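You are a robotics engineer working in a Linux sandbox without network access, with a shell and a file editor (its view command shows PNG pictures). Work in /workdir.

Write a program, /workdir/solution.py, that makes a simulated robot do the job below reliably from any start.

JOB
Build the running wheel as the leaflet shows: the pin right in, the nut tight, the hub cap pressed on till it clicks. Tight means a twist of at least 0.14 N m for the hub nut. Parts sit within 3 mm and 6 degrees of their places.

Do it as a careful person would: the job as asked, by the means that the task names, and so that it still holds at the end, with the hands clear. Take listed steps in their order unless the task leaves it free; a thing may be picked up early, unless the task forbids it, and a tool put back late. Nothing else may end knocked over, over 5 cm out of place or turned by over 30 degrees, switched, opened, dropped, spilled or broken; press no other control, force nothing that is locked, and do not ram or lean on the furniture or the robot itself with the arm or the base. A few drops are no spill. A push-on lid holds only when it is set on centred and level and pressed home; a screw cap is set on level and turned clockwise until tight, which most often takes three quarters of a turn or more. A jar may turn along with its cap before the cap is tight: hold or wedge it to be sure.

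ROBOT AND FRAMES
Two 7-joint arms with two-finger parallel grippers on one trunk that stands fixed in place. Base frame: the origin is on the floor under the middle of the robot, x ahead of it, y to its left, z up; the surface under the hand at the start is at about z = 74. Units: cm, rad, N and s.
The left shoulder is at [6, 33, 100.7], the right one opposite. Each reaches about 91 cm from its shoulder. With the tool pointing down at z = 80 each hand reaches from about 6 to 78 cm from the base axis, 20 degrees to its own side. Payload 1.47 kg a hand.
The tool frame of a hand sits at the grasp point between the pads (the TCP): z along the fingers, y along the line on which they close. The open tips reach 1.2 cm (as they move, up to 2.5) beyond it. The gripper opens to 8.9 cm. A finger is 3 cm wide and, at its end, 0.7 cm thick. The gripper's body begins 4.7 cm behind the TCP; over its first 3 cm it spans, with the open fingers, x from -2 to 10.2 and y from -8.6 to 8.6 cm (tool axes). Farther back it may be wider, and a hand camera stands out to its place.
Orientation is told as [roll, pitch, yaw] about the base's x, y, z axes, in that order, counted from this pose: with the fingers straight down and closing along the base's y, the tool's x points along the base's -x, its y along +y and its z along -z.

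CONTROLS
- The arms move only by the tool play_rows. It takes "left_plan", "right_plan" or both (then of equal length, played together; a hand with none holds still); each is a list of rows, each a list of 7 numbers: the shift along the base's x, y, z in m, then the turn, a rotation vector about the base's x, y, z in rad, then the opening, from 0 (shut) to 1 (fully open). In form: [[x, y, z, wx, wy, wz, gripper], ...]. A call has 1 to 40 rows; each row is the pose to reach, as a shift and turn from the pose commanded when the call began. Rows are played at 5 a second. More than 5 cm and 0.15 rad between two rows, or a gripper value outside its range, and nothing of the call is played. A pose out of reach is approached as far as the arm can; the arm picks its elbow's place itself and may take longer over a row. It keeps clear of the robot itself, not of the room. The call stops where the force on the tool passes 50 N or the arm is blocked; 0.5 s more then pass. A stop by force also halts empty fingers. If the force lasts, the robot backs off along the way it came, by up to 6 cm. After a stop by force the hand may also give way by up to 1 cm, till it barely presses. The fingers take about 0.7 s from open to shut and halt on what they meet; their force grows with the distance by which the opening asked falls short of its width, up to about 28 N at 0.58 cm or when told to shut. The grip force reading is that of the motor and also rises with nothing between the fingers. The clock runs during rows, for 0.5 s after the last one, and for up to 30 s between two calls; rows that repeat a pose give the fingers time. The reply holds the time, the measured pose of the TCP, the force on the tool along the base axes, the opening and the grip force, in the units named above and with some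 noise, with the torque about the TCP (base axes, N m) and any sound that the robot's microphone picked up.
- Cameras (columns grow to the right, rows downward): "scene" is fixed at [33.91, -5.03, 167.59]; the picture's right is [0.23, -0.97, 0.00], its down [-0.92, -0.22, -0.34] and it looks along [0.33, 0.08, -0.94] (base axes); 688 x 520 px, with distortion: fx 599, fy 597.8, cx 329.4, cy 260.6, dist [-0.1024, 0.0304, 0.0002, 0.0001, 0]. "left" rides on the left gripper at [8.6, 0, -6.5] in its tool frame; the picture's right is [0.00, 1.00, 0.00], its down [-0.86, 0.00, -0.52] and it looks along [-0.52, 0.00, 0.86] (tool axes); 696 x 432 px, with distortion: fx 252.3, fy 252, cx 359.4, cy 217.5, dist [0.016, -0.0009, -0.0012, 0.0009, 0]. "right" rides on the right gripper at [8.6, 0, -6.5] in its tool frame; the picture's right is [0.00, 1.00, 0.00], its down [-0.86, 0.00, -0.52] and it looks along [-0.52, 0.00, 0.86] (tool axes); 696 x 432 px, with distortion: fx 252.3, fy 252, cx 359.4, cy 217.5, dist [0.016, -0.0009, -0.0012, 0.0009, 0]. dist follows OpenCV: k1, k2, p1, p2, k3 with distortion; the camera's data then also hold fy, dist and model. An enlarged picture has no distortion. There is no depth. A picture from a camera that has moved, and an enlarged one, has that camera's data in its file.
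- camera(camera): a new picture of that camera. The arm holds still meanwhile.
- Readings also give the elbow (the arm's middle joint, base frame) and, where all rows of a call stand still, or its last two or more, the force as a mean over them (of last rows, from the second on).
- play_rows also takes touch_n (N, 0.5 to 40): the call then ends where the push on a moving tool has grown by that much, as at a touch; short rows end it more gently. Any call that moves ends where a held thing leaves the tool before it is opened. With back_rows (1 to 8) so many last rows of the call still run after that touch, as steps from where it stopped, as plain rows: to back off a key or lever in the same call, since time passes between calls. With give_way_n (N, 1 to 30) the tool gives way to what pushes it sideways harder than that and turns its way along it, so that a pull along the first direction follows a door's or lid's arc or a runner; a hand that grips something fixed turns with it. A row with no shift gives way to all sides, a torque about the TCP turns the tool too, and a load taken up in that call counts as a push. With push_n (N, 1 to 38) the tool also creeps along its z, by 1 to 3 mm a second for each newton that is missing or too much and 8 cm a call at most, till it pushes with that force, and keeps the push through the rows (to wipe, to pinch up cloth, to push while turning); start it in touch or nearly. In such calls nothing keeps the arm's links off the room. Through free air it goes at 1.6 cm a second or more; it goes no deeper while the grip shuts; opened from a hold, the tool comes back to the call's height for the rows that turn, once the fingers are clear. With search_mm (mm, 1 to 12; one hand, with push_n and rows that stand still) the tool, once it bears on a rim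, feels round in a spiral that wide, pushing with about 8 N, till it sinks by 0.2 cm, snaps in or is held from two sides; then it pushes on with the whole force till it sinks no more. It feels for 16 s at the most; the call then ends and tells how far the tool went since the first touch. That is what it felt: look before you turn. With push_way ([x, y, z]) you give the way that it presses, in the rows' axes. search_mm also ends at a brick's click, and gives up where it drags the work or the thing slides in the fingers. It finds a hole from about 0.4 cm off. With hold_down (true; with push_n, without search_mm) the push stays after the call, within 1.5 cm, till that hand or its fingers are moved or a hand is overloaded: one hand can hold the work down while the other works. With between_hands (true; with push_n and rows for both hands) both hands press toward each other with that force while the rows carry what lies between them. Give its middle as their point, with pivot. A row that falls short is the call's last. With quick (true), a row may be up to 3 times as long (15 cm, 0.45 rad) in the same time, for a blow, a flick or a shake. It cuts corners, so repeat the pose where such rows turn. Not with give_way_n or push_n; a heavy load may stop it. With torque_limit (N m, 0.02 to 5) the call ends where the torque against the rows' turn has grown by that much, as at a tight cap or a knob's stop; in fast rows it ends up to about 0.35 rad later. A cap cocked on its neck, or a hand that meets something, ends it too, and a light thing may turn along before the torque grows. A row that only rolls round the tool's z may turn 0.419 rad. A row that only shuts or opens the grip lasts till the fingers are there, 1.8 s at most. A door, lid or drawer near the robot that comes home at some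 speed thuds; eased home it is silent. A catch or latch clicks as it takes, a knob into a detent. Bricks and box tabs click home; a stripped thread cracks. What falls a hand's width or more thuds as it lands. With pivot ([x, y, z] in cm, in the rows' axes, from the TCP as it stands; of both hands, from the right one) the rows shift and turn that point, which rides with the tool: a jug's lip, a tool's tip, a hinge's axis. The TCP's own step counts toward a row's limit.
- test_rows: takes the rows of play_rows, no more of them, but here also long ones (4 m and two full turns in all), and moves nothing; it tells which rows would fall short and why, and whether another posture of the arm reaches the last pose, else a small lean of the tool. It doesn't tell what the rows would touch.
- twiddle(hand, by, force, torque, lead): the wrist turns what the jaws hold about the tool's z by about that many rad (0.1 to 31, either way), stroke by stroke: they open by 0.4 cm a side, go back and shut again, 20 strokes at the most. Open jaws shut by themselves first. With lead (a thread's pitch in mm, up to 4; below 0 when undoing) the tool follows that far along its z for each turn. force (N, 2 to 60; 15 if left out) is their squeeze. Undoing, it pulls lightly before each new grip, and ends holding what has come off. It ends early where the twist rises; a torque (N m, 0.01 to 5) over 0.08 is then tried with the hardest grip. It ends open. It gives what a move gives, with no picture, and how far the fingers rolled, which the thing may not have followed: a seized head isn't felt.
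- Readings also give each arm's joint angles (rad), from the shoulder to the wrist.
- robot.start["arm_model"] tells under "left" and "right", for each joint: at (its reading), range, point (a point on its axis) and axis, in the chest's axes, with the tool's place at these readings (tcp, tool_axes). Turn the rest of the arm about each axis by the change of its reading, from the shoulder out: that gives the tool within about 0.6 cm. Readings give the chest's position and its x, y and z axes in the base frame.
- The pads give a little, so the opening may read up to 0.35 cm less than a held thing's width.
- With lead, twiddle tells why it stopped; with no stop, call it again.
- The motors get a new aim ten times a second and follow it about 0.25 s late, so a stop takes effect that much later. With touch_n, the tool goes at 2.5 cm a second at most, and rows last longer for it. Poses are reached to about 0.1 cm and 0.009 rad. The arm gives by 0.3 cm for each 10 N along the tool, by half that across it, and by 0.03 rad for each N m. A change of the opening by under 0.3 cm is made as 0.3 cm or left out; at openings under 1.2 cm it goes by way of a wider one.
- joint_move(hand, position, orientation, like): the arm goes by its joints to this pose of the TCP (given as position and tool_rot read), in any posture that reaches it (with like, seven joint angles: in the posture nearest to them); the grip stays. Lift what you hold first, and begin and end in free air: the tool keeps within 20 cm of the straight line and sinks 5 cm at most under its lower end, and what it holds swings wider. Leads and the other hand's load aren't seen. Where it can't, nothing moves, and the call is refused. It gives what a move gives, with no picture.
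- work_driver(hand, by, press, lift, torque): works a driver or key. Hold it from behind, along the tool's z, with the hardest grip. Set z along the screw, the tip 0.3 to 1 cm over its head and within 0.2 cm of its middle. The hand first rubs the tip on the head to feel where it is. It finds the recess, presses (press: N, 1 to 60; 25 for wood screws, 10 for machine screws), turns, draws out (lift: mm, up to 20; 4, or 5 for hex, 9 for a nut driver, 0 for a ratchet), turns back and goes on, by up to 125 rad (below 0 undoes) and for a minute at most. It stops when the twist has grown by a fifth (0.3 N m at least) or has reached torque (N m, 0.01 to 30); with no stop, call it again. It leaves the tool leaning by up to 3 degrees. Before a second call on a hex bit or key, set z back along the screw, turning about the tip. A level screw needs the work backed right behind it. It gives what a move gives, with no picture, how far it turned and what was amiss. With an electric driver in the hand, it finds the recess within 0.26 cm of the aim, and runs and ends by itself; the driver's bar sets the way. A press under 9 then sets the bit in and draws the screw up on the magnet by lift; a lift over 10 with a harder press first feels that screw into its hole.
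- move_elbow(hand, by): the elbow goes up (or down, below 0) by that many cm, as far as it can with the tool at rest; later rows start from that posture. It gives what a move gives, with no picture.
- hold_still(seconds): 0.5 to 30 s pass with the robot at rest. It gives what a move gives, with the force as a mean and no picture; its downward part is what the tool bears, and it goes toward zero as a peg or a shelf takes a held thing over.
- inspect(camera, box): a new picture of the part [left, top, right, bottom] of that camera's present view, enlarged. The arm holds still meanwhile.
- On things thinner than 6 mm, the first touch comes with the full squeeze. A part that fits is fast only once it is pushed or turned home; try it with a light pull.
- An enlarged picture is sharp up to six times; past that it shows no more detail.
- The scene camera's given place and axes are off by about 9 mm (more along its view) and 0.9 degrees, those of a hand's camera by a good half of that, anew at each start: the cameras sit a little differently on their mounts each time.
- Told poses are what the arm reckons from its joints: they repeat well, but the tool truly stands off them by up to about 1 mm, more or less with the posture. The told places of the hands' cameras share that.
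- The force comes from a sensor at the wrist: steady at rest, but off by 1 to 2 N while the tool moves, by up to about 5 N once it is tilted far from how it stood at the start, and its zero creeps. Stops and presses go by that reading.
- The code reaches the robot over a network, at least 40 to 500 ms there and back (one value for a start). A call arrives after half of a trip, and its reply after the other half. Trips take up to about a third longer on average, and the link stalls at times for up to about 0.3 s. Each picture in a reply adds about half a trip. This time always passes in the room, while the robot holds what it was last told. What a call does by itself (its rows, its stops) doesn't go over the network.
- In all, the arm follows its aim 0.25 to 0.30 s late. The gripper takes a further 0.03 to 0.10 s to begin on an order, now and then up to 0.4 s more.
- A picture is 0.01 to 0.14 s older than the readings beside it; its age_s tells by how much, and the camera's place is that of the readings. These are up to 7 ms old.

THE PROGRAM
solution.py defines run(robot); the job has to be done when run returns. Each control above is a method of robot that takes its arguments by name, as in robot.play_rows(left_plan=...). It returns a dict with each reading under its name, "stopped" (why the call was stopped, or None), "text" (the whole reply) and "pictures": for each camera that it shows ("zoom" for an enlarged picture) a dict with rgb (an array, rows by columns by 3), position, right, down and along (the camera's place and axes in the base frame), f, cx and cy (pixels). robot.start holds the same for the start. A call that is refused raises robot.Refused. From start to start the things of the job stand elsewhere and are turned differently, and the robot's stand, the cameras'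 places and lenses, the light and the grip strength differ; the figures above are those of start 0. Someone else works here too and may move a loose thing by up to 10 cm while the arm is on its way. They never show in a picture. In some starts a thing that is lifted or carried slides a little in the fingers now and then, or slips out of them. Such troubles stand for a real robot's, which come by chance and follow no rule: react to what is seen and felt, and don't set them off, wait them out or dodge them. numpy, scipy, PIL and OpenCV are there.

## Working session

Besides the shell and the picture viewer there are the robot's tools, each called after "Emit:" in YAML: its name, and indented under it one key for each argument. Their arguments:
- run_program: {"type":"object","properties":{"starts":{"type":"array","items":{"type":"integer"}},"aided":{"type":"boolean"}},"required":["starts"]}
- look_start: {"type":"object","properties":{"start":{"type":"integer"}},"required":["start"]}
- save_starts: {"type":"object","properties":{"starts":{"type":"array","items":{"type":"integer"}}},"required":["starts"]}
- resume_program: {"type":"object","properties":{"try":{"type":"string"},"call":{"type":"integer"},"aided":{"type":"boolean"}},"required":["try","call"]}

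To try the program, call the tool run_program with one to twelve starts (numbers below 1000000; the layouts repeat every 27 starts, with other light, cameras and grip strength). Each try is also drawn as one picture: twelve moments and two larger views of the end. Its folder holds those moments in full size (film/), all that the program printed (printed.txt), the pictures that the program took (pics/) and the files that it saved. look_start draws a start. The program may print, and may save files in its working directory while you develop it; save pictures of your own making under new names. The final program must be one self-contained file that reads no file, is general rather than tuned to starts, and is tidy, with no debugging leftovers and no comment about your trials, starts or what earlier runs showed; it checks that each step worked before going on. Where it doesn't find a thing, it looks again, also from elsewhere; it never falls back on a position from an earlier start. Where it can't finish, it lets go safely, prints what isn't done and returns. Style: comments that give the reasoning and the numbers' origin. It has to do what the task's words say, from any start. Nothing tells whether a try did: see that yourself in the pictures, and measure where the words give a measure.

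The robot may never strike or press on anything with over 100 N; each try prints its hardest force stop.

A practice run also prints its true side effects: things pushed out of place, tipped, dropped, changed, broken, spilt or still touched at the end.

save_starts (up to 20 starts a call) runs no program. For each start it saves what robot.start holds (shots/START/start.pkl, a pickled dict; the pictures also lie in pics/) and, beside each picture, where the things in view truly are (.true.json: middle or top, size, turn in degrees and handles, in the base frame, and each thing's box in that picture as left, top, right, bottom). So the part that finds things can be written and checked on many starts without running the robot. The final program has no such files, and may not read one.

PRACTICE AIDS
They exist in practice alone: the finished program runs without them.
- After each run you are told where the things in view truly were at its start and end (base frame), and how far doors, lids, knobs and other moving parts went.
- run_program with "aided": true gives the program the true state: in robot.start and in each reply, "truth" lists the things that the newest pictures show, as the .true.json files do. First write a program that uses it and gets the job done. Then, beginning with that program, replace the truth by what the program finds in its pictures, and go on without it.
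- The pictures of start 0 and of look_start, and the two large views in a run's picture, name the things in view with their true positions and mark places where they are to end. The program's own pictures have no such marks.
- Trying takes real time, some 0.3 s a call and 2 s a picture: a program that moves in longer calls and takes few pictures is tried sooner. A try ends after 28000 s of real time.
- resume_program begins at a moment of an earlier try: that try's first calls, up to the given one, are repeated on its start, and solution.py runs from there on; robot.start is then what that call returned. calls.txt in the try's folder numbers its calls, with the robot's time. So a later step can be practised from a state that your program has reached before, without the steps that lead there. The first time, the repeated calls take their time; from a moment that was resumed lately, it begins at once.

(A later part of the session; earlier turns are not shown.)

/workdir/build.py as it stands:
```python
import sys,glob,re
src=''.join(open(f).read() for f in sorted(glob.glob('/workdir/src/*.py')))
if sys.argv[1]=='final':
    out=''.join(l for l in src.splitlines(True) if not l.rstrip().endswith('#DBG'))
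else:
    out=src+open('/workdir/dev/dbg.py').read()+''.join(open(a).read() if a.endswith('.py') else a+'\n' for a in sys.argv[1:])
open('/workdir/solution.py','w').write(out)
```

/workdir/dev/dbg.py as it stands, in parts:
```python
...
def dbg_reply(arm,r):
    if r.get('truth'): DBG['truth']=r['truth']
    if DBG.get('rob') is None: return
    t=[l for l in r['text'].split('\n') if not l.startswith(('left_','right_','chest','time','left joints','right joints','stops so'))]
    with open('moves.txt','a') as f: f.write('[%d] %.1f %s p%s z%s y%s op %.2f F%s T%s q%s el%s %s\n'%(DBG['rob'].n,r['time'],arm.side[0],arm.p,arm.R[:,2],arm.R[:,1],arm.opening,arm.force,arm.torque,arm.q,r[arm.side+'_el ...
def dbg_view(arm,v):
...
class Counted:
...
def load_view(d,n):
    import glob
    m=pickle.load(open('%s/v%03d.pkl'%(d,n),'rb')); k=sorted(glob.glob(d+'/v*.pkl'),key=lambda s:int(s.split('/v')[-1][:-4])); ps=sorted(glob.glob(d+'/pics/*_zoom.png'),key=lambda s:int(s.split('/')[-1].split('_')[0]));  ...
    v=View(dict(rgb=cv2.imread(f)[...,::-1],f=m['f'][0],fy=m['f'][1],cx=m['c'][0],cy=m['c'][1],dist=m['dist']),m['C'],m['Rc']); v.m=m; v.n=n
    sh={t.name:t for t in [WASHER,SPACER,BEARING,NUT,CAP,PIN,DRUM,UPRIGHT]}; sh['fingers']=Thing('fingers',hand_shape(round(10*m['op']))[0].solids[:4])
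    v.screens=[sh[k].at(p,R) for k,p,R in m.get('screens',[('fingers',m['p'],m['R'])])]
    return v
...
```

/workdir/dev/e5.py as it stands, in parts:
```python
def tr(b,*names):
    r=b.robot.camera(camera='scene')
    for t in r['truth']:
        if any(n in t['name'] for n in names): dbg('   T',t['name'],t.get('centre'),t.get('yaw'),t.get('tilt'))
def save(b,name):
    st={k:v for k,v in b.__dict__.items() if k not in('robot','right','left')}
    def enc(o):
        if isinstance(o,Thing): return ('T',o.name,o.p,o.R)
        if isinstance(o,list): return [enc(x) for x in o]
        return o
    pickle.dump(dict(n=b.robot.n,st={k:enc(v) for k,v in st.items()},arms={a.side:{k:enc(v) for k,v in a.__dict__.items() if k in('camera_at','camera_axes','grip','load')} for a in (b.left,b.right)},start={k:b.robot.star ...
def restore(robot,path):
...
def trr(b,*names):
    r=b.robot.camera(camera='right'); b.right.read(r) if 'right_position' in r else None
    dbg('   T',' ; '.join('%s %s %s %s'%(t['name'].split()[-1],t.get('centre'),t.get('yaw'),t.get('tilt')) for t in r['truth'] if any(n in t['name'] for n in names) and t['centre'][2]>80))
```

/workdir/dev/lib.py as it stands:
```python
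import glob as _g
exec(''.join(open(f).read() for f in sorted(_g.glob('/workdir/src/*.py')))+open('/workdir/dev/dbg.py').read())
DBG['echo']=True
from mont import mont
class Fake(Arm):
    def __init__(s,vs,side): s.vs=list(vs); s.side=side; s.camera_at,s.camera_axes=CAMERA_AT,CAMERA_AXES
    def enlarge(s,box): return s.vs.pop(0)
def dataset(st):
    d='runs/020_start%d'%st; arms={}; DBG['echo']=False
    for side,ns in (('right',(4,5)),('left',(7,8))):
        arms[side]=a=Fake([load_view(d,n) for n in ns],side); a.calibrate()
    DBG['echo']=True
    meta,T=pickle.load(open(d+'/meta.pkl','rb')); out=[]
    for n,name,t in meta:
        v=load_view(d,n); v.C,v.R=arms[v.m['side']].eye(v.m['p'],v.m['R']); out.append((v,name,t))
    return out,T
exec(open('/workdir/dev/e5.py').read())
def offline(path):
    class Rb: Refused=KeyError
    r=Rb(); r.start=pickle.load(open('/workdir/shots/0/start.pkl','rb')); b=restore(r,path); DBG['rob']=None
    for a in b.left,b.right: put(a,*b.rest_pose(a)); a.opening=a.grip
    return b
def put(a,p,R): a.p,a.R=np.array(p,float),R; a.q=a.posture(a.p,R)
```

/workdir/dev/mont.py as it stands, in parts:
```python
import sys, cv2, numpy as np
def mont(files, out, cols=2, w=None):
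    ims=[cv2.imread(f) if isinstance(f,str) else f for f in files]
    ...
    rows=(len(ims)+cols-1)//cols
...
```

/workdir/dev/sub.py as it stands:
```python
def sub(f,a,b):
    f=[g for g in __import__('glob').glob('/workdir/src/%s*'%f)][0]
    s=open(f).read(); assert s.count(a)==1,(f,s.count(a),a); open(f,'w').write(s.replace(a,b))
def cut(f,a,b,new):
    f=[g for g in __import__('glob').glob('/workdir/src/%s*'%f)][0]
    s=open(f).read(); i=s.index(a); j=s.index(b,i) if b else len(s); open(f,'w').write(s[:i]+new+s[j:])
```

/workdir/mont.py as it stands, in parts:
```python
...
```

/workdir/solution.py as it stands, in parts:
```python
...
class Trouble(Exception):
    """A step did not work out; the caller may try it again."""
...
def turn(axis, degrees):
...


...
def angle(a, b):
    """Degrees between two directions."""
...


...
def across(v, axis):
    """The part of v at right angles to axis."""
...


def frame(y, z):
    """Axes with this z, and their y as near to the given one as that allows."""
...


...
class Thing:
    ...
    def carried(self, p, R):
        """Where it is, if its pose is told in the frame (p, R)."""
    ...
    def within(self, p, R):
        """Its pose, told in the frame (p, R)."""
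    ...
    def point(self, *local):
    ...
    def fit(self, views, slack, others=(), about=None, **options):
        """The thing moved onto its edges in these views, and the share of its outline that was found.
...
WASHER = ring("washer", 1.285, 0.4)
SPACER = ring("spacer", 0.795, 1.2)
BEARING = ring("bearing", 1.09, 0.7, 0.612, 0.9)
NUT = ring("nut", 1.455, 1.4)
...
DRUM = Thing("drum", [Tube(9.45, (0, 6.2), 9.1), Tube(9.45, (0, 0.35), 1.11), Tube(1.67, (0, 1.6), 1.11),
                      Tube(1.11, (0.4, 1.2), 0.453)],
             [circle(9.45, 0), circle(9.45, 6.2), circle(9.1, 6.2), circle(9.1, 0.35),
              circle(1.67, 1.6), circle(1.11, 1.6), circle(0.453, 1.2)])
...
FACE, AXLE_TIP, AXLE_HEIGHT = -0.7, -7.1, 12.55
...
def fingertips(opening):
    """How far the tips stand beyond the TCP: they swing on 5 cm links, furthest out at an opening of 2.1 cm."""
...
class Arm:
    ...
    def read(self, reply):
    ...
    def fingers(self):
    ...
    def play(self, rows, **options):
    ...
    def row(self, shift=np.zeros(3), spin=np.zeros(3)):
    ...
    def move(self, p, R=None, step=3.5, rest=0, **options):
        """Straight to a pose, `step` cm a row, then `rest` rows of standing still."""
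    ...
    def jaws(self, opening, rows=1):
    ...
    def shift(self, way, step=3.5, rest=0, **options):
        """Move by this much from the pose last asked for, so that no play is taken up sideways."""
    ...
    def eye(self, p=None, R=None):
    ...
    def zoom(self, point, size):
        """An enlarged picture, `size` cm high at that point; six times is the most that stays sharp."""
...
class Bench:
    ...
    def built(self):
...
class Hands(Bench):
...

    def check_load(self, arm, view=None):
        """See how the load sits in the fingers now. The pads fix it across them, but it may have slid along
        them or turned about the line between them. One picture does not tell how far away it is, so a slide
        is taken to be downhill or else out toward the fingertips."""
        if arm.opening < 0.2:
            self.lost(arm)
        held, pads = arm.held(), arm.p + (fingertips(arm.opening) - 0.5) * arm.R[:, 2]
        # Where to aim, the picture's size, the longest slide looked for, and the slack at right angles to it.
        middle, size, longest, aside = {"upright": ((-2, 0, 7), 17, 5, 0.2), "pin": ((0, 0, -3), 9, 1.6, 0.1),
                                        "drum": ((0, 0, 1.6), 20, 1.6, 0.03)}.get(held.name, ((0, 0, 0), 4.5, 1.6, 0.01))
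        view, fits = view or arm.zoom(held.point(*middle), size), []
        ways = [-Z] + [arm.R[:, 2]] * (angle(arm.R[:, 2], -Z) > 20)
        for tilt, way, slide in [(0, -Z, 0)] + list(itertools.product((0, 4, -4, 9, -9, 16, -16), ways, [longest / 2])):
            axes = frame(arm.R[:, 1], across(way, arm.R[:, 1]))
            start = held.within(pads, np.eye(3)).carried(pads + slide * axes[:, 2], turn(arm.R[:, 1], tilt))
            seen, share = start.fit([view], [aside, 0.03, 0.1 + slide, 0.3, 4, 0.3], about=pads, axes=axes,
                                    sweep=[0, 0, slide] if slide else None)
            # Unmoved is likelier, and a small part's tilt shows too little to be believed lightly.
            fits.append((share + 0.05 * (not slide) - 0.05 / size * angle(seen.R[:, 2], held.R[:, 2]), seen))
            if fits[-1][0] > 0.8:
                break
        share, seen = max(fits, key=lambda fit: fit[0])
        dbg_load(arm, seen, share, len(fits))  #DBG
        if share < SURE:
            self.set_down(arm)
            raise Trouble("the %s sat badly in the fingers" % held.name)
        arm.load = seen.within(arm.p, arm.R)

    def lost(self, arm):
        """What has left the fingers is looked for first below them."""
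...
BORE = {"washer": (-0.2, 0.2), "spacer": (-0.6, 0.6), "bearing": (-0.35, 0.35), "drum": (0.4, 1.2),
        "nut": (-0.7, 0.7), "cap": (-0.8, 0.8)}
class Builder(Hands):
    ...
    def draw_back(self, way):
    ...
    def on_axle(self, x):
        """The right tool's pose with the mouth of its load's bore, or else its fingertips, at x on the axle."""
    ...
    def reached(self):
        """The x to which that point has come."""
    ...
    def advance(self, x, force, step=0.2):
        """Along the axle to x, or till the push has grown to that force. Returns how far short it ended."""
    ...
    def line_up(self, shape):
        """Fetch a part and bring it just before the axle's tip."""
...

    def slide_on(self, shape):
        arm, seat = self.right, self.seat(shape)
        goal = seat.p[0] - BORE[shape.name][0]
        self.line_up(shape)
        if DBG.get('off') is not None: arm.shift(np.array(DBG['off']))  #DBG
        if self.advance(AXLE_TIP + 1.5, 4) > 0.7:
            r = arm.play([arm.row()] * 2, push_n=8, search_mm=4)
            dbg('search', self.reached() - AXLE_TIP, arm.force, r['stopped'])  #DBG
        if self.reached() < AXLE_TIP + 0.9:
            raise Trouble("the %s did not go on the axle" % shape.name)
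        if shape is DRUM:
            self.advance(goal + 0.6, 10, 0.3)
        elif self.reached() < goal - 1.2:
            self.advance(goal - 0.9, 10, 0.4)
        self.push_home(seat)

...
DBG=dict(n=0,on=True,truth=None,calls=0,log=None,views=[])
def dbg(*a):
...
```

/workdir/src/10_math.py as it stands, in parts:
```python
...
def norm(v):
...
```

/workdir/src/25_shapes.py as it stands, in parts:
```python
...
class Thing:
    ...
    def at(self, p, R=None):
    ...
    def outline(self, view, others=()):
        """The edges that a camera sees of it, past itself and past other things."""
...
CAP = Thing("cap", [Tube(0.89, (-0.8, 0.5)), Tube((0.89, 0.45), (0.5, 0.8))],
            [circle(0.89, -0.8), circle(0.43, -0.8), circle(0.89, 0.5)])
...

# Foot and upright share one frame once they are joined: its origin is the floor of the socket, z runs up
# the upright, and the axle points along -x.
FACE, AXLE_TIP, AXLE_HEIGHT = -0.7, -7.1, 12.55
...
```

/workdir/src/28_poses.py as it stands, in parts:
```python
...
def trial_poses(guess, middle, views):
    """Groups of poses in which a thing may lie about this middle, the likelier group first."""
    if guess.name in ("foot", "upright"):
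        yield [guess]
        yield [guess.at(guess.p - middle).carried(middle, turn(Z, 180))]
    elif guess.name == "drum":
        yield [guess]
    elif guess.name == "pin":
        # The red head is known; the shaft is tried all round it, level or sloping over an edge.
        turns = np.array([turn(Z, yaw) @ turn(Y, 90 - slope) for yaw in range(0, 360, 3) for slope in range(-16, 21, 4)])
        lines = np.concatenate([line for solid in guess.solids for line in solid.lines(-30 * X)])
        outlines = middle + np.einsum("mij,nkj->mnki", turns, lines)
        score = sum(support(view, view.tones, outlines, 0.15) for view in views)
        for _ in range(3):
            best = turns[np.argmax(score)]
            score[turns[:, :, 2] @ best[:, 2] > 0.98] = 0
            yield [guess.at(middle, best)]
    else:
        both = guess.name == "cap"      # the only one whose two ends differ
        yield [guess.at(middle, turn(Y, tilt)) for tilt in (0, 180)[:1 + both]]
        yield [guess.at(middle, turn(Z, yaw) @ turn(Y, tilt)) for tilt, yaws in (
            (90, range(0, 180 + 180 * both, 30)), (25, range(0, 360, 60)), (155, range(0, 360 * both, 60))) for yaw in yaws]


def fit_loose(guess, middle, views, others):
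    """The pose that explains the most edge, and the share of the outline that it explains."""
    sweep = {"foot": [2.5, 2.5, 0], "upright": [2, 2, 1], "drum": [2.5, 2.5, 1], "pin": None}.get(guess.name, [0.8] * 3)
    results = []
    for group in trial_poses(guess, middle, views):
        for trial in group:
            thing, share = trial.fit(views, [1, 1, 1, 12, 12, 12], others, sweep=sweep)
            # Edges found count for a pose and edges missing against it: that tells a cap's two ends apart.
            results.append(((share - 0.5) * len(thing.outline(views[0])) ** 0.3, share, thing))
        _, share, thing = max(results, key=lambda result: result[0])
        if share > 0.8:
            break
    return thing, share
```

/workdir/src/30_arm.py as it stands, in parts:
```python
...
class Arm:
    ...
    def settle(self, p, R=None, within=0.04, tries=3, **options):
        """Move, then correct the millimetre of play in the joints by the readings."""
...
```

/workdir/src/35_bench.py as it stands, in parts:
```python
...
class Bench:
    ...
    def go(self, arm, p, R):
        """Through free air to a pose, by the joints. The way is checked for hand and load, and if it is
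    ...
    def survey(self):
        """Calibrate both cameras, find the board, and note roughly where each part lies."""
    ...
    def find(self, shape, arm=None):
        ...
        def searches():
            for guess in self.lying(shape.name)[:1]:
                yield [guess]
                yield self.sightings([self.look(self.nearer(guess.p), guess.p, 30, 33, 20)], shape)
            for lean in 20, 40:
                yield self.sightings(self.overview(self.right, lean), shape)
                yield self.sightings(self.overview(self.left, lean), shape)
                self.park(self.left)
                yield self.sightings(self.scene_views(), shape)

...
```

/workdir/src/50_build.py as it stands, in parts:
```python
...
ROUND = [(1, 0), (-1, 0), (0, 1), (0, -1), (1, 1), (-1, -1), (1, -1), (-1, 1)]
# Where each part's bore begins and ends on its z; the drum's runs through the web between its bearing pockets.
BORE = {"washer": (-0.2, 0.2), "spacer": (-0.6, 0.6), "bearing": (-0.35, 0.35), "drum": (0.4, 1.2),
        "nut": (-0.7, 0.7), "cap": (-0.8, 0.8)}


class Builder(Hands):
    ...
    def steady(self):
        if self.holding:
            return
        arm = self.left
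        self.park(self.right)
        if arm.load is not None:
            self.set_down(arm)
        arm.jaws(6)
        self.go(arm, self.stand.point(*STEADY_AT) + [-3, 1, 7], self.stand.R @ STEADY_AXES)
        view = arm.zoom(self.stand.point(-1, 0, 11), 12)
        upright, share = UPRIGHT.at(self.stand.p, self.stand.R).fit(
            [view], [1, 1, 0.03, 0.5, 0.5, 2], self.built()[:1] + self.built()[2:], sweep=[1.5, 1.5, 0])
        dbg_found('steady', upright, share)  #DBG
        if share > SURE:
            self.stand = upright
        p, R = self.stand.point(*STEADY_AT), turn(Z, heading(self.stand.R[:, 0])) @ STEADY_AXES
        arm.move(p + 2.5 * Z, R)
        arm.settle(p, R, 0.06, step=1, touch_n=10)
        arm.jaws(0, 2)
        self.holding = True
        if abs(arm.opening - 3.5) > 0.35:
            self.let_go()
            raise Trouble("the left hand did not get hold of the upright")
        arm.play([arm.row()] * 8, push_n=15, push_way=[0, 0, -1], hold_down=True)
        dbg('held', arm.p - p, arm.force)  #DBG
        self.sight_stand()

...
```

```bash
cd /workdir; grep -v "] go " runs/032_start4/log.txt | cut -c1-200; sed 's/ q\[[^]]*\] el\[[^]]*\]//' runs/032_start4/moves.txt | grep " r p" | cut -c1-150
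```

```text
[314] advance -6.80 3 short 0.65 [-0.8 -0.4 -1.1]
[314] touch -0.35 [-0.8 -0.4 -1.1] [ 0.02 -0.14  0.06]
[315]    T washer [67.5, 4.2, 88.5] -90.0 90 ; bearing [61.3, 4.2, 88.5] -90.0 89
[316] wiggle8 0.10 [-7.5 -0.4 -1.5] [ 0.02 -0.28 -0.03]
[317]    T washer [67.6, 4.3, 88.5] -90.0 89 ; bearing [61.7, 4.3, 88.5] -90.0 90
[318] wiggle16 0.50 [-15.4  -2.    1.1] [ 0.02 -0.37 -0.03]
[319]    T washer [67.8, 4.4, 88.5] -90.0 89 ; bearing [62.1, 4.4, 88.6] -89.0 90
[320] step 0.69 [-21.37  -3.09   4.02] [ 0.03 -0.5  -0.02]
[321]    T washer [68.0, 4.4, 88.5] -90.0 88 ; bearing [62.3, 4.5, 88.7] -89.0 90
[322] step 0.95 [-25.99  -4.64   6.03] [ 0.02 -0.59 -0.05]
[323]    T washer [68.2, 4.5, 88.5] -91.0 88 ; bearing [62.6, 4.6, 88.7] -89.0 90
[324] step 1.52 [-24.34  -3.57   5.12] [ 0.02 -0.52 -0.02]
[325]    T washer [68.3, 4.5, 88.6] -91.0 88 ; bearing [63.1, 4.6, 88.8] -89.0 90
[326] step 2.01 [-23.69  -3.57   3.81] [ 0.02 -0.53  0.02]
[327]    T washer [68.3, 4.5, 88.6] -91.0 88 ; bearing [63.7, 4.6, 88.7] -89.0 90
[328] step 2.51 [-24.28  -3.73   3.73] [ 0.02 -0.51 -0.03]
[329]    T washer [68.4, 4.6, 88.5] -91.0 88 ; bearing [64.1, 4.6, 88.7] -89.0 90
[330] step 3.05 [-24.12  -3.53   4.55] [ 0.02 -0.49 -0.07]
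[331]    T washer [68.4, 4.6, 88.5] -91.0 88 ; bearing [64.7, 4.7, 88.7] -89.0 90
[332] step 3.54 [-23.22  -2.7    2.91] [ 0.02 -0.49 -0.08]
[333]    T washer [68.4, 4.6, 88.5] -91.0 88 ; bearing [65.2, 4.7, 88.7] -89.0 90
[334] step 3.93 [-26.07  -3.65   3.84] [ 0.02 -0.49 -0.04]
[335]    T washer [68.4, 4.6, 88.5] -91.0 88 ; bearing [65.6, 4.7, 88.6] -89.0 90
[336] step 4.56 [-23.85  -3.67   2.19] [ 0.03 -0.49  0.08]
[337]    T washer [68.5, 4.6, 88.5] -91.0 88 ; bearing [66.2, 4.7, 88.6] -89.0 89
[338] step 4.84 [-28.26  -6.03   3.94] [ 0.04 -0.55 -0.03]
[339]    T washer [68.6, 4.7, 88.5] -91.0 88 ; bearing [66.5, 4.7, 88.6] -90.0 89
[340] back 4.21 [-0.7  0.7 -2.9] [ 0.02 -0.35  0.06]
[341]    T washer [68.0, 4.5, 88.5] -91.0 91 ; bearing [65.9, 4.5, 88.4] -89.0 91
[341] wall 187.26
[309] 474.9 r p[50.18  3.99 88.58] z[ 1.    0.01 -0.03] y[ 0.01 -1.    0.01] op 4.52 F[-0.4 -0.5 -2.1] T[ 0.02 -0.29  0.08] taken
[310] 476.4 r p[50.17  3.98 88.61] z[ 1.    0.01 -0.03] y[ 0.01 -1.    0.01] op 1.12 F[-0.55 -0.6  -2.  ] T[ 0.03 -0.28  0.11] 
[311] 478.0 r p[57.8   4.26 88.46] z[ 1.   -0.   -0.01] y[-0. -1.  0.] op 1.12 F[-0.6 -0.3 -1.2] T[ 0.01 -0.16  0.07] 
[312] 478.9 r p[57.78  4.03 88.48] z[ 1.    0.   -0.01] y[ 0. -1.  0.] op 1.12 F[-0.6 -0.7 -2.2] T[ 0.02 -0.3   0.11] 
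[313] 479.9 r p[57.77  4.19 88.35] z[ 1.   -0.   -0.01] y[-0.   -1.   -0.01] op 1.12 F[-0.3 -0.8 -2.2] T[ 0.02 -0.3   0.13] 
[314] 481.7 r p[58.43  4.15 88.39] z[ 1.   -0.   -0.01] y[-0.   -1.   -0.01] op 1.12 F[-0.8 -0.4 -1.1] T[ 0.02 -0.14  0.06] stopped in row 5 (right ha
[316] 490.8 r p[58.88  4.4  88.24] z[ 1.  0. -0.] y[ 0.   -1.   -0.01] op 1.12 F[-7.5 -0.4 -1.5] T[ 0.02 -0.28 -0.03] 
[318] 496.9 r p[59.28  4.56 88.26] z[ 1.    0.01 -0.01] y[ 0.01 -1.   -0.01] op 1.12 F[-15.4  -2.    1.1] T[ 0.02 -0.37 -0.03] 
[320] 498.8 r p[59.47  4.62 88.35] z[ 1.    0.01 -0.01] y[ 0.01 -1.   -0.  ] op 1.15 F[-21.37  -3.09   4.02] T[ 0.03 -0.5  -0.02] 
[322] 500.7 r p[59.73  4.69 88.38] z[ 1.    0.01 -0.  ] y[ 0.01 -1.   -0.  ] op 1.21 F[-25.99  -4.64   6.03] T[ 0.02 -0.59 -0.05] 
[324] 502.6 r p[60.3   4.72 88.36] z[ 1.    0.01 -0.  ] y[ 0.01 -1.   -0.  ] op 1.21 F[-24.34  -3.57   5.12] T[ 0.02 -0.52 -0.02] 
[326] 504.6 r p[60.79  4.77 88.35] z[ 1.    0.01 -0.01] y[ 0.01 -1.   -0.  ] op 1.21 F[-23.69  -3.57   3.81] T[ 0.02 -0.53  0.02] 
[328] 506.5 r p[61.29  4.78 88.3 ] z[ 1.    0.01 -0.01] y[ 0.01 -1.   -0.  ] op 1.21 F[-24.28  -3.73   3.73] T[ 0.02 -0.51 -0.03] 
[330] 508.4 r p[61.82  4.8  88.25] z[ 1.    0.01 -0.01] y[ 0.01 -1.   -0.  ] op 1.21 F[-24.12  -3.53   4.55] T[ 0.02 -0.49 -0.07] 
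[332] 510.4 r p[62.32  4.8  88.26] z[ 1.    0.01 -0.01] y[ 0.01 -1.   -0.  ] op 1.15 F[-23.22  -2.7    2.91] T[ 0.02 -0.49 -0.08] 
[334] 512.5 r p[62.7   4.81 88.24] z[ 1.    0.01 -0.01] y[ 0.01 -1.   -0.  ] op 1.21 F[-26.07  -3.65   3.84] T[ 0.02 -0.49 -0.04] 
[336] 514.9 r p[63.34  4.7  88.15] z[ 1.    0.01 -0.01] y[ 0.01 -1.   -0.  ] op 1.08 F[-23.85  -3.67   2.19] T[ 0.03 -0.49  0.08] 
[338] 516.8 r p[63.64  4.71 88.17] z[ 1.    0.   -0.01] y[ 0.   -1.   -0.01] op 0.79 F[-28.26  -6.03   3.94] T[ 0.04 -0.55 -0.03] 
[340] 519.0 r p[62.99  4.31 88.3 ] z[ 1.    0.   -0.01] y[ 0. -1. -0.] op 1.12 F[-0.7  0.7 -2.9] T[ 0.02 -0.35  0.06] stopped in row 2 (right hand): t
```

```bash
cd /workdir
cat > /tmp/p1.py <<'EOF'
import sys; sys.path.insert(0,'/workdir/dev')
from sub import *
cut('40','    def check_load(','            # Unmoved is likelier','''    def check_load(self, arm, view=None):
        """See how the load sits in the fingers now. The pads fix it across them, but it may have slid along
        them or turned about the line between them. One picture hardly tells how far away it is, so a slide
        is taken to be either downhill or along the fingers."""
        if arm.opening < 0.2:
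            self.lost(arm)
        held, pads = arm.held(), arm.p + (fingertips(arm.opening) - 0.5) * arm.R[:, 2]
        # Where to aim, the picture's size, the longest slide looked for, and the slack at right angles to it.
        middle, size, longest, aside = {"upright": ((-2, 0, 7), 17, 5, 0.2), "pin": ((0, 0, -3), 9, 1.4, 0.1),
                                        "drum": ((0, 0, 1.6), 20, 1, 0.03)}.get(held.name, ((0, 0, 0), 4.5, 1.2, 0.02))
        view, fits = view or arm.zoom(held.point(*middle), size), []
        ways = [arm.R[:, 2]] * (angle(arm.R[:, 2], -Z) > 20) + [-Z]
        for tilt, way, slide in [(0, -Z, 0)] + list(itertools.product((0, 4, -4, 9, -9, 16, -16), ways, [longest / 2 + 0.4])):
            axes = frame(arm.R[:, 1], across(way, arm.R[:, 1]))
            start = held.within(pads, np.eye(3)).carried(pads + max(slide - 0.8, 0) * axes[:, 2], turn(arm.R[:, 1], tilt))
            seen, share = start.fit([view], [aside, 0.03, 0.1 + slide, 0.3, 4, 0.3], about=pads, axes=axes,
                                    sweep=[0, 0, slide] if slide else None)
''')
sub('40','''            if fits[-1][0] > 0.8:
''','''            if max(fit[0] for fit in fits) > 0.8 and way[2] == -1:
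''')
cut('50','    def slide_on(self','','''    def wring(self, force, swings):
        """Push while twisting to and fro. A bearing grips the axle with some 25 N; when it turns, most of that
        friction lies round the axle, and half the force moves it along. Returns how far it went."""
        arm, before = self.right, self.reached()
        rolls = [0.4, 0.8, 0.4, 0, -0.4, -0.8, -0.4, 0] * swings + [0]
        arm.play([arm.row(spin=roll * arm.R[:, 2]) for roll in rolls], push_n=force)
        dbg('wring', force, before - AXLE_TIP, self.reached() - AXLE_TIP, arm.force, arm.opening)  #DBG
        return self.reached() - before

    def search(self):
        arm = self.right
        r = arm.play([arm.row()] * 2, push_n=8, search_mm=4)
        dbg('search', self.reached() - AXLE_TIP, arm.force, r['text'].split('first touch')[-1][:110])  #DBG

    def slide_on(self, shape):
        arm, seat = self.right, self.seat(shape)
        goal, tight = seat.p[0] - BORE[shape.name][0], shape is BEARING
        self.line_up(shape)
        self.advance(AXLE_TIP + 1.6, 4)
        for remedy in [lambda: self.wring(13, 3), self.search, lambda: self.wring(16, 3)] if tight else [self.search]:
            if self.reached() < AXLE_TIP + 1.2:
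                remedy()
        if self.reached() < AXLE_TIP + 1.2:
            raise Trouble("the %s did not go on the axle" % shape.name)
        if shape is DRUM:
            self.advance(goal + 0.5, 10, 0.3)
        elif self.reached() < goal - 1.2 and not tight:
            self.advance(goal - 0.9, 10, 0.4)
        self.push_home(seat)

    def push_home(self, seat):
        """Let go of a part that hangs on the axle, and push it to its seat with the fingertips astride the axle."""
        arm = self.right
        rear, goal = self.reached() - np.ptp(BORE[seat.name]), seat.p[0] - BORE[seat.name][1]
        proud = 0.4 * (seat.name == "drum")     # the hub's rim
        if arm.force[0] < -6:
            arm.shift(0.03 * arm.force[0] * self.stand.R[:, 0])
        if seat.name == 'drum': trr(self,'bearing','drum','washer')  #DBG
        arm.load = None
        self.joined.append(seat)
        arm.jaws(arm.opening + 0.9, 2)
        arm.move(*self.on_axle(rear - proud - 1.0), step=0.6)
        arm.jaws(1.15 if seat.name == "spacer" else 1.4, 2)
        short = self.advance(goal - proud + 0.7, 5) - 0.7
        if seat.name in ('bearing', 'drum'):
            for _ in range(5):
                trr(self,'bearing','drum','washer')  #DBG
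                if self.wring(16, 3) < 0.15:
                    break
            dbg('left', goal - proud - self.reached())  #DBG
        arm.move(*self.on_axle(AXLE_TIP - 1.5), step=1)
        arm.jaws(4.5)
        view = arm.zoom(self.stand.point(*seat.p), 7)
        seen, share = seat.carried(self.stand.p, self.stand.R).fit(
            [view], [0.5, 0.04, 0.04, 0, 2, 2], self.built()[:-1], axes=self.stand.R, sweep=[1, 0, 0])
        dbg('home', short, 'seen', seen.within(self.stand.p, self.stand.R).p - seat.p, share)  #DBG
        self.draw_back([-7, 0, 0])
''')
EOF
python3 /tmp/p1.py
cat > dev/e7.py <<'EOF'
def run(robot):
    t0=time.time(); b=restore(robot,'/workdir/runs/027_start4/s_washer.pkl'); a=b.right
    try:
        for k,s in enumerate([SPACER,BEARING,DRUM,BEARING,WASHER]):
            b.slide_on(s); trr(b,'washer','spacer','bearing','drum'); save(b,'s%d'%(k+5))
        b.line_up(NUT); save(b,'s_nut'); b.advance(AXLE_TIP+1.2,4); trr(b,'nut','washer')
        for k in range(3):
            r=a.read(robot.twiddle(hand='right',by=12,force=15,torque=.16,lead=1.25)); b.robot.n+=1
            dbg('twiddle',b.reached()-AXLE_TIP,a.opening); trr(b,'nut','washer')
    except Exception: dbg(traceback.format_exc()); print('EXC')
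    dbg('wall',time.time()-t0)
EOF
python3 build.py dev/e5.py dev/e7.py; python3 -c "import ast;ast.parse(open('solution.py').read())"
```

```text
(no output)
```

Emit:
resume_program:
  try: "027_start4"
  call: 217
  aided: true

```text
start 4: the program ran to its end; ended at 599 s after 146 calls; force stops 0; side effects: none; picture: runs/033_start4/film.png
truly, at the start (base frame, cm): wheel upright middle [63.7, -9.2, 79.8], turned -90.0 degrees; locking pin middle [51.8, -11.3, 76.1], turned -90.0 degrees; nylon washer middle [70.5, -17.2, 75.9], turned -90.0 degrees; nylon washer middle [70.5, -23.7, 75.9], turned -90.0 degrees; axle spacer middle [74.7, 0.2, 75.5], turned 60.0 degrees; ball bearing middle [64.5, -17.2, 76.0], turned -90.0 degrees; ball bearing middle [64.5, -23.7, 76.0], turned -90.0 degrees; wheel drum middle [67.1, 24.8, 78.0], turned -13.0 degrees; hub nut middle [56.9, -25.4, 75.6], turned -4.0 degrees; hub cap middle [44.9, -23.8, 74.8], turned 96.0 degrees; wheel foot middle [64.0, 4.3, 77.1], turned -90.0 degrees; running wheel work board middle [63.0, 4.3, 75.1], turned -90.0 degrees
truly, at the end (base frame, cm): wheel upright middle [62.6, 4.1, 83.2], turned -90.0 degrees; locking pin middle [65.9, 2.8, 77.7], turned -90.0 degrees; nylon washer middle [63.2, 4.1, 88.4], turned -87.0 degrees; nylon washer middle [70.5, -23.7, 75.9], turned -90.0 degrees; axle spacer middle [61.7, 4.1, 88.4], turned -89.0 degrees; ball bearing middle [64.5, -17.2, 76.0], turned -90.0 degrees; ball bearing middle [59.4, 4.1, 88.4], turned -120.0 degrees; wheel drum middle [38.4, 7.4, 77.1], turned -33.0 degrees; hub nut middle [56.9, -25.4, 75.6], turned -4.0 degrees; hub cap middle [44.9, -23.8, 74.8], turned 96.0 degrees; wheel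 foot middle [61.9, 4.1, 77.1], turned -90.0 degrees; running wheel work board middle [63.0, 4.3, 75.1], turned -90.0 degrees
EXC
```

```bash
cd /workdir; grep -v "] go \|refused" runs/033_start4/log.txt | cut -c1-230
```

```text
[225] examine spacer [42.84 -9.74 74.63] tilt 0.7 yaw 2.3 share 0.84 err [-0.06 -0.04  0.03] (true tilt 0 yaw -2.0)
[225] grip spacer z [-0. -0. -1.] y [ 0.34 -0.94 -0.  ] depth 0.50 gap 1.40
[229] above spacer [42.87 -9.71 74.61] tilt 0.0 yaw 2.3 share 0.88 err [-0.03 -0.01  0.01] (true tilt 0 yaw -2.0)
[238] load spacer [0.01 0.   2.06] moved [0.03 0.   0.04] turned [ 0.03  1.93 -0.  ] share 0.95 op 1.60 n 1
[245] load spacer [ 0.01 -0.    2.06] moved [-0. -0.  0.] turned [-0.01  0.26  0.  ] share 0.90 op 1.60 n 1
[245] tip [ 0.2  -0.01 -0.32] 0.85 [61.32  4.15 88.42]
[249] advance -5.50 4 short 1.74 [-0.6 -0.5 -1.7]
[250] search 5.95 [-4.46 -0.54 -0.62] : [6.07, -0.15, 0.04]
chest position: [-0.01, 0.01, 100.7]
chest axes: [[1.0, 0.0, 0.0003], [0.0, 1.0, 0.0], [
[254] advance -1.60 5 short 0.71 [-0.9 -0.1 -1.8]
[258] home 0.01 seen [0.21 0.02 0.01] 0.62
[260]    T washer [67.5, 4.2, 88.5] -90.0 89 ; spacer [66.7, 4.2, 88.5] -88.0 89
[260] SAVED s5
[267] examine bearing [ 64.4  -23.69  75.98] tilt 11.2 yaw -63.0 share 0.71 err [-0.1   0.01 -0.02] (true tilt 0 yaw -90.0)
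[267] grip bearing z [-0.09  0.17 -0.98] y [ 0.94  0.35 -0.02] depth 0.60 gap 1.40
[271] above bearing [ 64.5  -23.8   75.98] tilt 11.2 yaw -63.2 share 0.47 err [ 0.   -0.1  -0.02] (true tilt 0 yaw -90.0)
[280] load bearing [ 0.07 -0.01  2.  ] moved [ 0.09 -0.01  0.02] turned [  0.16 -10.32   0.01] share 0.69 op 2.16 n 8
[289] load bearing [ 0.08 -0.    1.99] moved [ 0.01  0.01 -0.01] turned [-0.14  0.4  -0.03] share 0.89 op 2.16 n 1
[289] tip [ 0.   -0.01  0.  ] 0.83 [61.32  4.14 88.42]
[291] advance -5.50 4 short 1.50 [-1.3 -0.3 -0.8]
[292] wring 13 0.10 3.24 [-0.7 -2.7 -4.6] 0.00
[296] advance -2.30 5 short 3.00 [ 0.5 -0.7 -5.2]
[297]    T washer [67.7, 4.3, 88.9] -95.0 75 ; bearing [62.6, 4.5, 90.4] -146.0 74
[298] wring 16 1.80 6.65 [-8.6  1.2 -3.4] 1.80
[299]    T washer [68.7, 4.4, 88.8] -92.0 70 ; bearing [63.6, 4.3, 90.7] -145.0 70
[300] wring 16 6.65 6.96 [-15.6  -1.4  -1.4] 1.01
[301]    T washer [69.0, 4.4, 88.8] -93.0 70 ; bearing [64.0, 4.4, 90.7] -147.0 70
[302] wring 16 6.96 7.21 [-16.4  -1.3  -2. ] 1.40
[303]    T washer [69.3, 4.4, 88.8] -94.0 69 ; bearing [64.3, 4.4, 90.8] -148.0 69
[304] wring 16 7.21 7.70 [-14.8  -1.6  -2.3] 1.48
[305]    T washer [69.7, 4.5, 88.8] -93.0 70 ; bearing [64.7, 4.5, 90.7] -147.0 70
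[306] wring 16 7.70 8.19 [-14.9  -0.8  -1.9] 1.48
[306] left -4.09
[310] home 2.30 seen [0.76 0.03 0.01] 0.41
[312]    T washer [69.5, 4.1, 88.8] -93.0 71 ; spacer [68.8, 4.1, 89.1] -98.0 71 ; bearing [64.4, 4.1, 90.6] -155.0 63
[312] SAVED s6
[323] examine drum [67.15 24.76 74.97] tilt 0.2 yaw 0.1 share 0.89 err [ 0.04 -0.04  0.07] (true tilt 0 yaw -13.0)
[323] grip drum z [-0. -0. -1.] y [ 0.34 -0.94  0.  ] depth 0.45 gap 1.40
[327] above drum [67.16 24.74 74.88] tilt 0.0 yaw 0.1 share 0.90 err [ 0.06 -0.06 -0.02] (true tilt 0 yaw -13.0)
[335] load drum [-0.02 -0.01  3.06] moved [-0.   -0.01  0.06] turned [ 0.03  0.02 -0.  ] share 0.92 op 3.37 n 1
[348] examine drum [38.31  7.39 73.91] tilt 0.1 yaw -1.5 share 0.92 err [-0.09 -0.01 -0.09] (true tilt 0 yaw -33.0)
[348] grip drum z [-0. -0. -1.] y [ 0.34 -0.94  0.  ] depth 0.45 gap 1.40
[353] steady upright [69.23  4.6  75.56] tilt 2.3 yaw -0.4 share 0.48 err [ 3.72  0.56 -0.22] (true tilt 91 yaw -90.0)
[360] Traceback (most recent call last):
  File "solution.py", line 1606, in run
    b.slide_on(s); trr(b,'washer','spacer','bearing','drum'); save(b,'s%d'%(k+5))
    ~~~~~~~~~~^^^
  File "solution.py", line 1452, in slide_on
    self.line_up(shape)
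    ~~~~~~~~~~~~^^^^^^^
  File "solution.py", line 1426, in line_up
    self.fetch(shape)
    ~~~~~~~~~~^^^^^^^
  File "solution.py", line 1211, in fetch
    self.steady()
    ~~~~~~~~~~~^^
  File "solution.py", line 1307, in steady
    raise Trouble("the left hand did not get hold of the upright")
<run_path>.Trouble: the left hand did not get hold of the upright

[360] wall 883.03
```

```bash
cd /workdir; sed 's/ q\[[^]]*\] el\[[^]]*\]//' runs/033_start4/moves.txt | sed -n '/^\[28[7-9]\]\|^\[29[0-8]\]/p' | cut -c1-420; rm -f v/a.png; python3 mont.py v/a.png 3 600 runs/033_start4/f{264,267,271,280,289,310}.jpg; ls runs/033_start4/pics | grep right | head -4
```

```text
[287] 456.4 r p[57.01  4.19 88.22] z[ 0.99 -0.    0.14] y[-0.01 -1.    0.01] op 2.16 F[-0.9 -0.7 -2.3] T[-0.01 -0.26  0.11] 
[288] 457.6 r p[56.99  4.14 88.17] z[ 0.99 -0.01  0.14] y[-0.01 -1.    0.01] op 2.16 F[-0.87 -0.61 -2.26] T[ 0.   -0.27  0.09] 
[290] 459.7 r p[58.48  4.15 88.1 ] z[0.99 0.   0.14] y[ 0. -1.  0.] op 2.16 F[-0.4 -0.4 -2.2] T[ 0.01 -0.25  0.08] 
[291] 461.5 r p[59.11  4.17 88.14] z[0.99 0.   0.14] y[ 0. -1.  0.] op 2.16 F[-1.3 -0.3 -0.8] T[ 0.   -0.28  0.06] stopped in row 5 (right hand): the force on the tool changed by as much as was asked; the commanded pose now lies on the row's line, as far along as the tool got
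[292] 468.0 r p[62.23  3.9  87.64] z[ 0.99 -0.    0.13] y[-0.02 -0.99  0.11] op 0.00 F[-0.7 -2.7 -4.6] T[ 0.03 -0.27  0.08] stopped in row 25 (right hand): the held thing left the tool; the commanded pose is now the measured one
[293] 469.4 r p[62.16  3.96 87.64] z[ 0.99 -0.    0.12] y[-0.02 -0.99  0.11] op 1.01 F[-0.54 -2.11 -3.75] T[ 0.01 -0.24  0.12] 
[294] 471.0 r p[60.57  3.9  87.82] z[ 1.   -0.   -0.06] y[-0.   -1.    0.01] op 1.01 F[  4.   -0.5 -11.9] T[-0.03 -0.05  0.05] 
[295] 473.4 r p[60.54  3.88 87.81] z[ 1.   -0.01 -0.06] y[-0.   -1.    0.01] op 1.40 F[-0.39 -0.83 -3.51] T[ 0.01 -0.28  0.03] 
[296] 474.6 r p[60.57  3.92 87.84] z[ 1.   -0.01 -0.07] y[-0.01 -1.    0.01] op 1.40 F[ 0.5 -0.7 -5.2] T[-0.01 -0.13  0.07] stopped in row 2 (right hand): the force on the tool changed by as much as was asked; the commanded pose now lies on the row's line, as far along as the tool got
[298] 482.5 r p[65.38  4.25 87.07] z[ 1.   -0.   -0.08] y[-0.   -1.    0.01] op 1.80 F[-8.6  1.2 -3.4] T[ 0.08 -0.26  0.19] 
300_right.json
300_right.png
343_right.json
343_right.png
```

View /workdir/v/a.png

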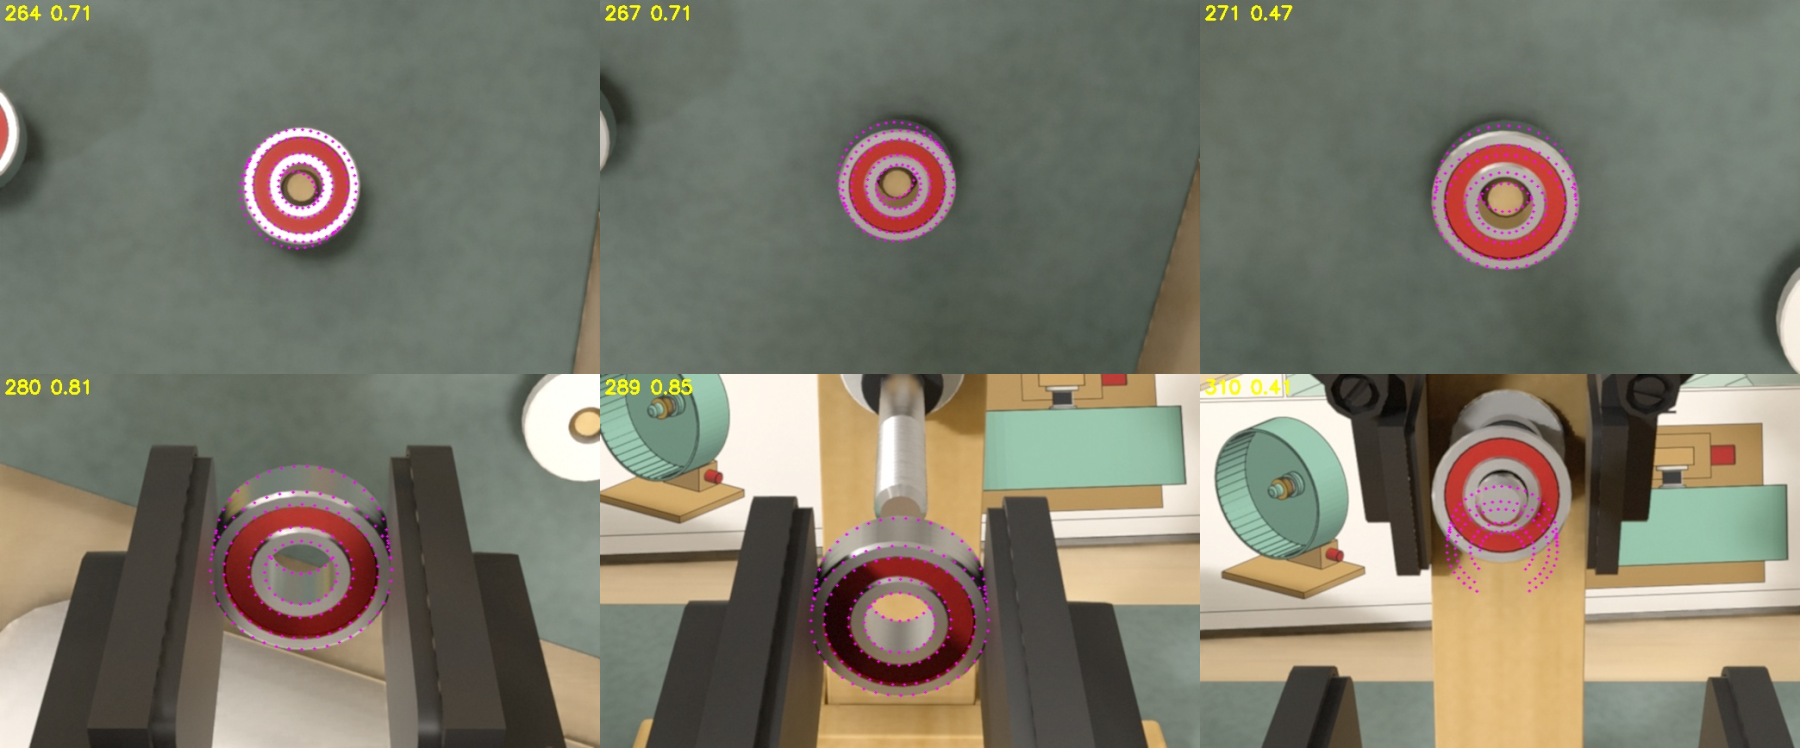

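```bash
cd /workdir
cat > /tmp/p1.py <<'EOF'
import sys; sys.path.insert(0,'/workdir/dev')
from sub import *
cut('28','    results = []','','''    results = []
    for k, group in enumerate(trial_poses(guess, middle, views)):
        # Round parts mostly stand level. Glints can mimic a tilt, so a tilted pose has to fit clearly better.
        level = k == 0 and guess.name in BORE
        for trial in group:
            thing, share = trial.fit(views, [1, 1, 1] + [0.3 if level else 12] * 3, others, sweep=sweep)
            # Edges found count for a pose and edges missing against it: that tells a cap's two ends apart.
            results.append(((share + 0.1 * level - 0.5) * len(thing.outline(views[0])) ** 0.3, share, thing))
        _, share, thing = max(results, key=lambda result: result[0])
        if share > 0.8:
            break
    return thing, share
''')
sub('28','''        yield [guess]
    elif guess.name == "pin":''','''        yield [guess]
        yield [guess]       # once more, free to tilt: it may rest on the board's edge
    elif guess.name == "pin":''')
sub('28','''(90, range(0, 180 + 180 * both, 30)), (25, range(0, 360, 60))''','''(90, range(0, 180 + 180 * both, 30)), (20, range(0, 360, 60))''')
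sub('50','''# Where each part's bore begins and ends on its z; the drum's runs through the web between its bearing pockets.
BORE = {"washer": (-0.2, 0.2), "spacer": (-0.6, 0.6), "bearing": (-0.35, 0.35), "drum": (0.4, 1.2),
        "nut": (-0.7, 0.7), "cap": (-0.8, 0.8)}
''','')
sub('25','''
# Foot and upright share''','''# Where each part's bore begins and ends on its z; the drum's runs through the web between its bearing pockets.
BORE = {"washer": (-0.2, 0.2), "spacer": (-0.6, 0.6), "bearing": (-0.35, 0.35), "drum": (0.4, 1.2),
        "nut": (-0.7, 0.7), "cap": (-0.8, 0.8)}

# Foot and upright share''')
cut('50','    def wring(self','    def search(self','''    def twist(self, angles, force):
        """Turn the right hand about the axle through these angles, pushing along it."""
        arm, along = self.right, self.stand.R[:, 0]
        if arm.load is None:
            return arm.play([arm.row(spin=roll * arm.R[:, 2]) for roll in angles], push_n=force)
        return arm.play([arm.row(spin=roll * along) for roll in angles], push_n=force,
                        push_way=along.tolist(), pivot=(arm.held().p - arm.p).tolist())

    def wring(self, force):
        """Push while twisting to and fro. A bearing grips the axle with some 25 N; when it turns, most of that
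        friction lies round the axle, and less force moves it along. Returns how far it went."""
        before = self.reached()
        swing = [0.4, 0.8, 0.4, 0] if self.right.load is None else [0.14, 0.28, 0.42, 0.28, 0.14, 0]
        self.twist((swing + [-roll for roll in swing]) * 3 + [0], force)
        arm = self.right; dbg('wring', force, before - AXLE_TIP, self.reached() - AXLE_TIP, arm.force, arm.opening)  #DBG
        return self.reached() - before

''')
sub('50','[lambda: self.wring(13, 3), self.search, lambda: self.wring(16, 3)]','[lambda: self.wring(15), self.search, lambda: self.wring(20)]')
sub('50','self.wring(16, 3) < 0.15','self.wring(17) < 0.15')
sub('50','''            [view], [1, 1, 0.03, 0.5, 0.5, 2], self.built()[:1] + self.built()[2:], sweep=[1.5, 1.5, 0])''','''            [view], [1, 1, 0.03, 0.5, 0.5, 2], self.built()[:1] + self.built()[2:], sweep=[1.5, 1.5, 0])''')
open('/workdir/src/50_build.py','a').write('''
    def screw_on(self):
        arm = self.right
        self.line_up(NUT)
        along = self.stand.R[:, 0]
        save(self,'s_nut')  #DBG
        for attempt in range(2):
            self.advance(AXLE_TIP + 2.0, 4)
            trr(self,'nut','washer')  #DBG
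            if attempt:
                self.search()
            self.twist(list(np.arange(1, 15) * 0.14) + [1.96] * 2, 5)
            pushed = arm.force @ along
            dbg('turned', (arm.held().within(self.stand.p,self.stand.R).p[0] + .7 - AXLE_TIP), arm.force); trr(self,'nut','washer')  #DBG
            arm.shift(-0.45 * along, 0.15, rest=3)
            dbg('pull', arm.force); trr(self,'nut','washer')  #DBG
            if arm.force @ along > 2:
                break
            arm.shift(-0.8 * along)
            arm.settle(*self.on_axle(AXLE_TIP - 0.5), step=0.5)
        else:
            raise Trouble("the nut did not take the thread")
        arm.shift(0.3 * along)
        x = arm.held().within(self.stand.p, self.stand.R).p[0]
        arm.load = None
        arm.jaws(3.9, 2)
        arm.settle(*self.on_axle(x + 0.3), step=0.5)
        for k in range(6):
            r = arm.read(self.robot.twiddle(hand="right", by=8 if k < 2 else 31, force=15, torque=0.18, lead=1.25))
            dbg('twiddle', self.reached() - AXLE_TIP, arm.opening, r['stopped']); trr(self,'nut','washer')  #DBG
            if r["stopped"]:
                break
        self.joined.append(self.seat(NUT))
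        arm.jaws(4.5)
        arm.move(*self.on_axle(AXLE_TIP - 8), step=2)

    def press_cap(self):
        arm = self.right
        self.line_up(CAP)
        save(self,'s_cap')  #DBG
        self.advance(AXLE_TIP + 1.2, 4)
        trr(self,'nut','cap')  #DBG
        for force in 8, 12, 16, 20, 25:
            r = arm.play([arm.row()] * 6, push_n=force)
            dbg('cap', force, self.reached() - AXLE_TIP, arm.force); trr(self,'nut','cap')  #DBG
            if 'click' in r['text']:
                break
''')
EOF
python3 /tmp/p1.py
cat > dev/e6.py <<'EOF'
def run(robot):
    t0=time.time(); b=Builder(Counted(robot))
    try:
        b.survey(); save(b,'s0')
        b.attempt(b.raise_upright); tr(b,'upright','foot'); save(b,'s1')
        b.attempt(b.insert_pin); tr(b,'upright','foot','pin'); save(b,'s2')
        for k,s in enumerate([WASHER,SPACER,BEARING,DRUM,BEARING,WASHER]):
            b.attempt(lambda:b.slide_on(s)); trr(b,'washer','spacer','bearing','drum'); save(b,'s%d'%(k+4))
        b.screw_on(); save(b,'s10'); b.press_cap()
    except Exception: dbg(traceback.format_exc()); print('EXC')
    dbg('wall',time.time()-t0)
EOF
python3 - <<'EOF'
import sys; sys.path.insert(0,'/workdir/dev')
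from sub import *
sub('50','''            raise Trouble("the %s did not go on the axle" % shape.name)
''','''            arm.move(*self.on_axle(AXLE_TIP - 1.5), step=0.5)
            raise Trouble("the %s did not go on the axle" % shape.name)
''')
s=open('/workdir/dev/dbg.py').read()
s=s.replace("'left joints','right joints','stops so'))]","'left joints','right joints','stops so'))]; L=' Lp%s LF%s'%(np.array(r['left_position']),np.array(r['left_wrist_force'])) if arm.side=='right' else ''")
s=s.replace("r[arm.side+'_elbow'],' | '.join(t)))","r[arm.side+'_elbow'],L+' | '.join(t)))")
open('/workdir/dev/dbg.py','w').write(s)
EOF
python3 build.py dev/e5.py dev/e6.py
cat > dev/t3.py <<'EOF'
exec(open('/workdir/dev/lib.py').read())
vs=[load_view('runs/033_start4',n) for n in (264,267)]
t,s=fit_loose(BEARING.at([64.5,-23.7,76.1]),np.array([64.4,-23.7,76.3]),vs,[]); print(t.p,t.R[:,2],s)
for st in 27,32,41,42,43,53:
    D,T=dataset(st); by=collections.defaultdict(list)
    for v,name,t in D: by[(name,tuple(t['centre']))].append((v,t))
    out=[]
    for (name,c),vt in by.items():
        nm=name.split()[-1]; sh={x.name:x for x in (WASHER,SPACER,BEARING,NUT,CAP)}.get(nm)
        if sh is None or len(vt)<2: continue
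        th,s=fit_loose(sh.at(np.array(c)+.2),np.array(c)+.2,[v for v,_ in vt[:2]],[]); out.append('%s %.2f t%.0f/%s e%.2f'%(nm[:3],s,angle(th.R[:,2],Z),vt[0][1].get('tilt'),norm(th.p-c)))
    print(st,' | '.join(out))
EOF
python3 dev/t3.py
```

```text
[ 64.44 -23.73  75.99] [0. 0. 1.] 0.8847262247838616Traceback (most recent call last):
  File "/workdir/dev/t3.py", line 6, in <module>
    for v,name,t in D: by[(name,tuple(t['centre']))].append((v,t))
                                      ~^^^^^^^^^^
TypeError: 'NoneType' object is not subscriptable
```

```bash
cd /workdir; sed -i 's/for v,name,t in D: by/for v,name,t in [d for d in D if d[2]]: by/' dev/t3.py; python3 dev/t3.py
```

```text
[ 64.44 -23.73  75.99] [0. 0. 1.] 0.8847262247838616
27 
32 
41 
42 
43 
53 
```

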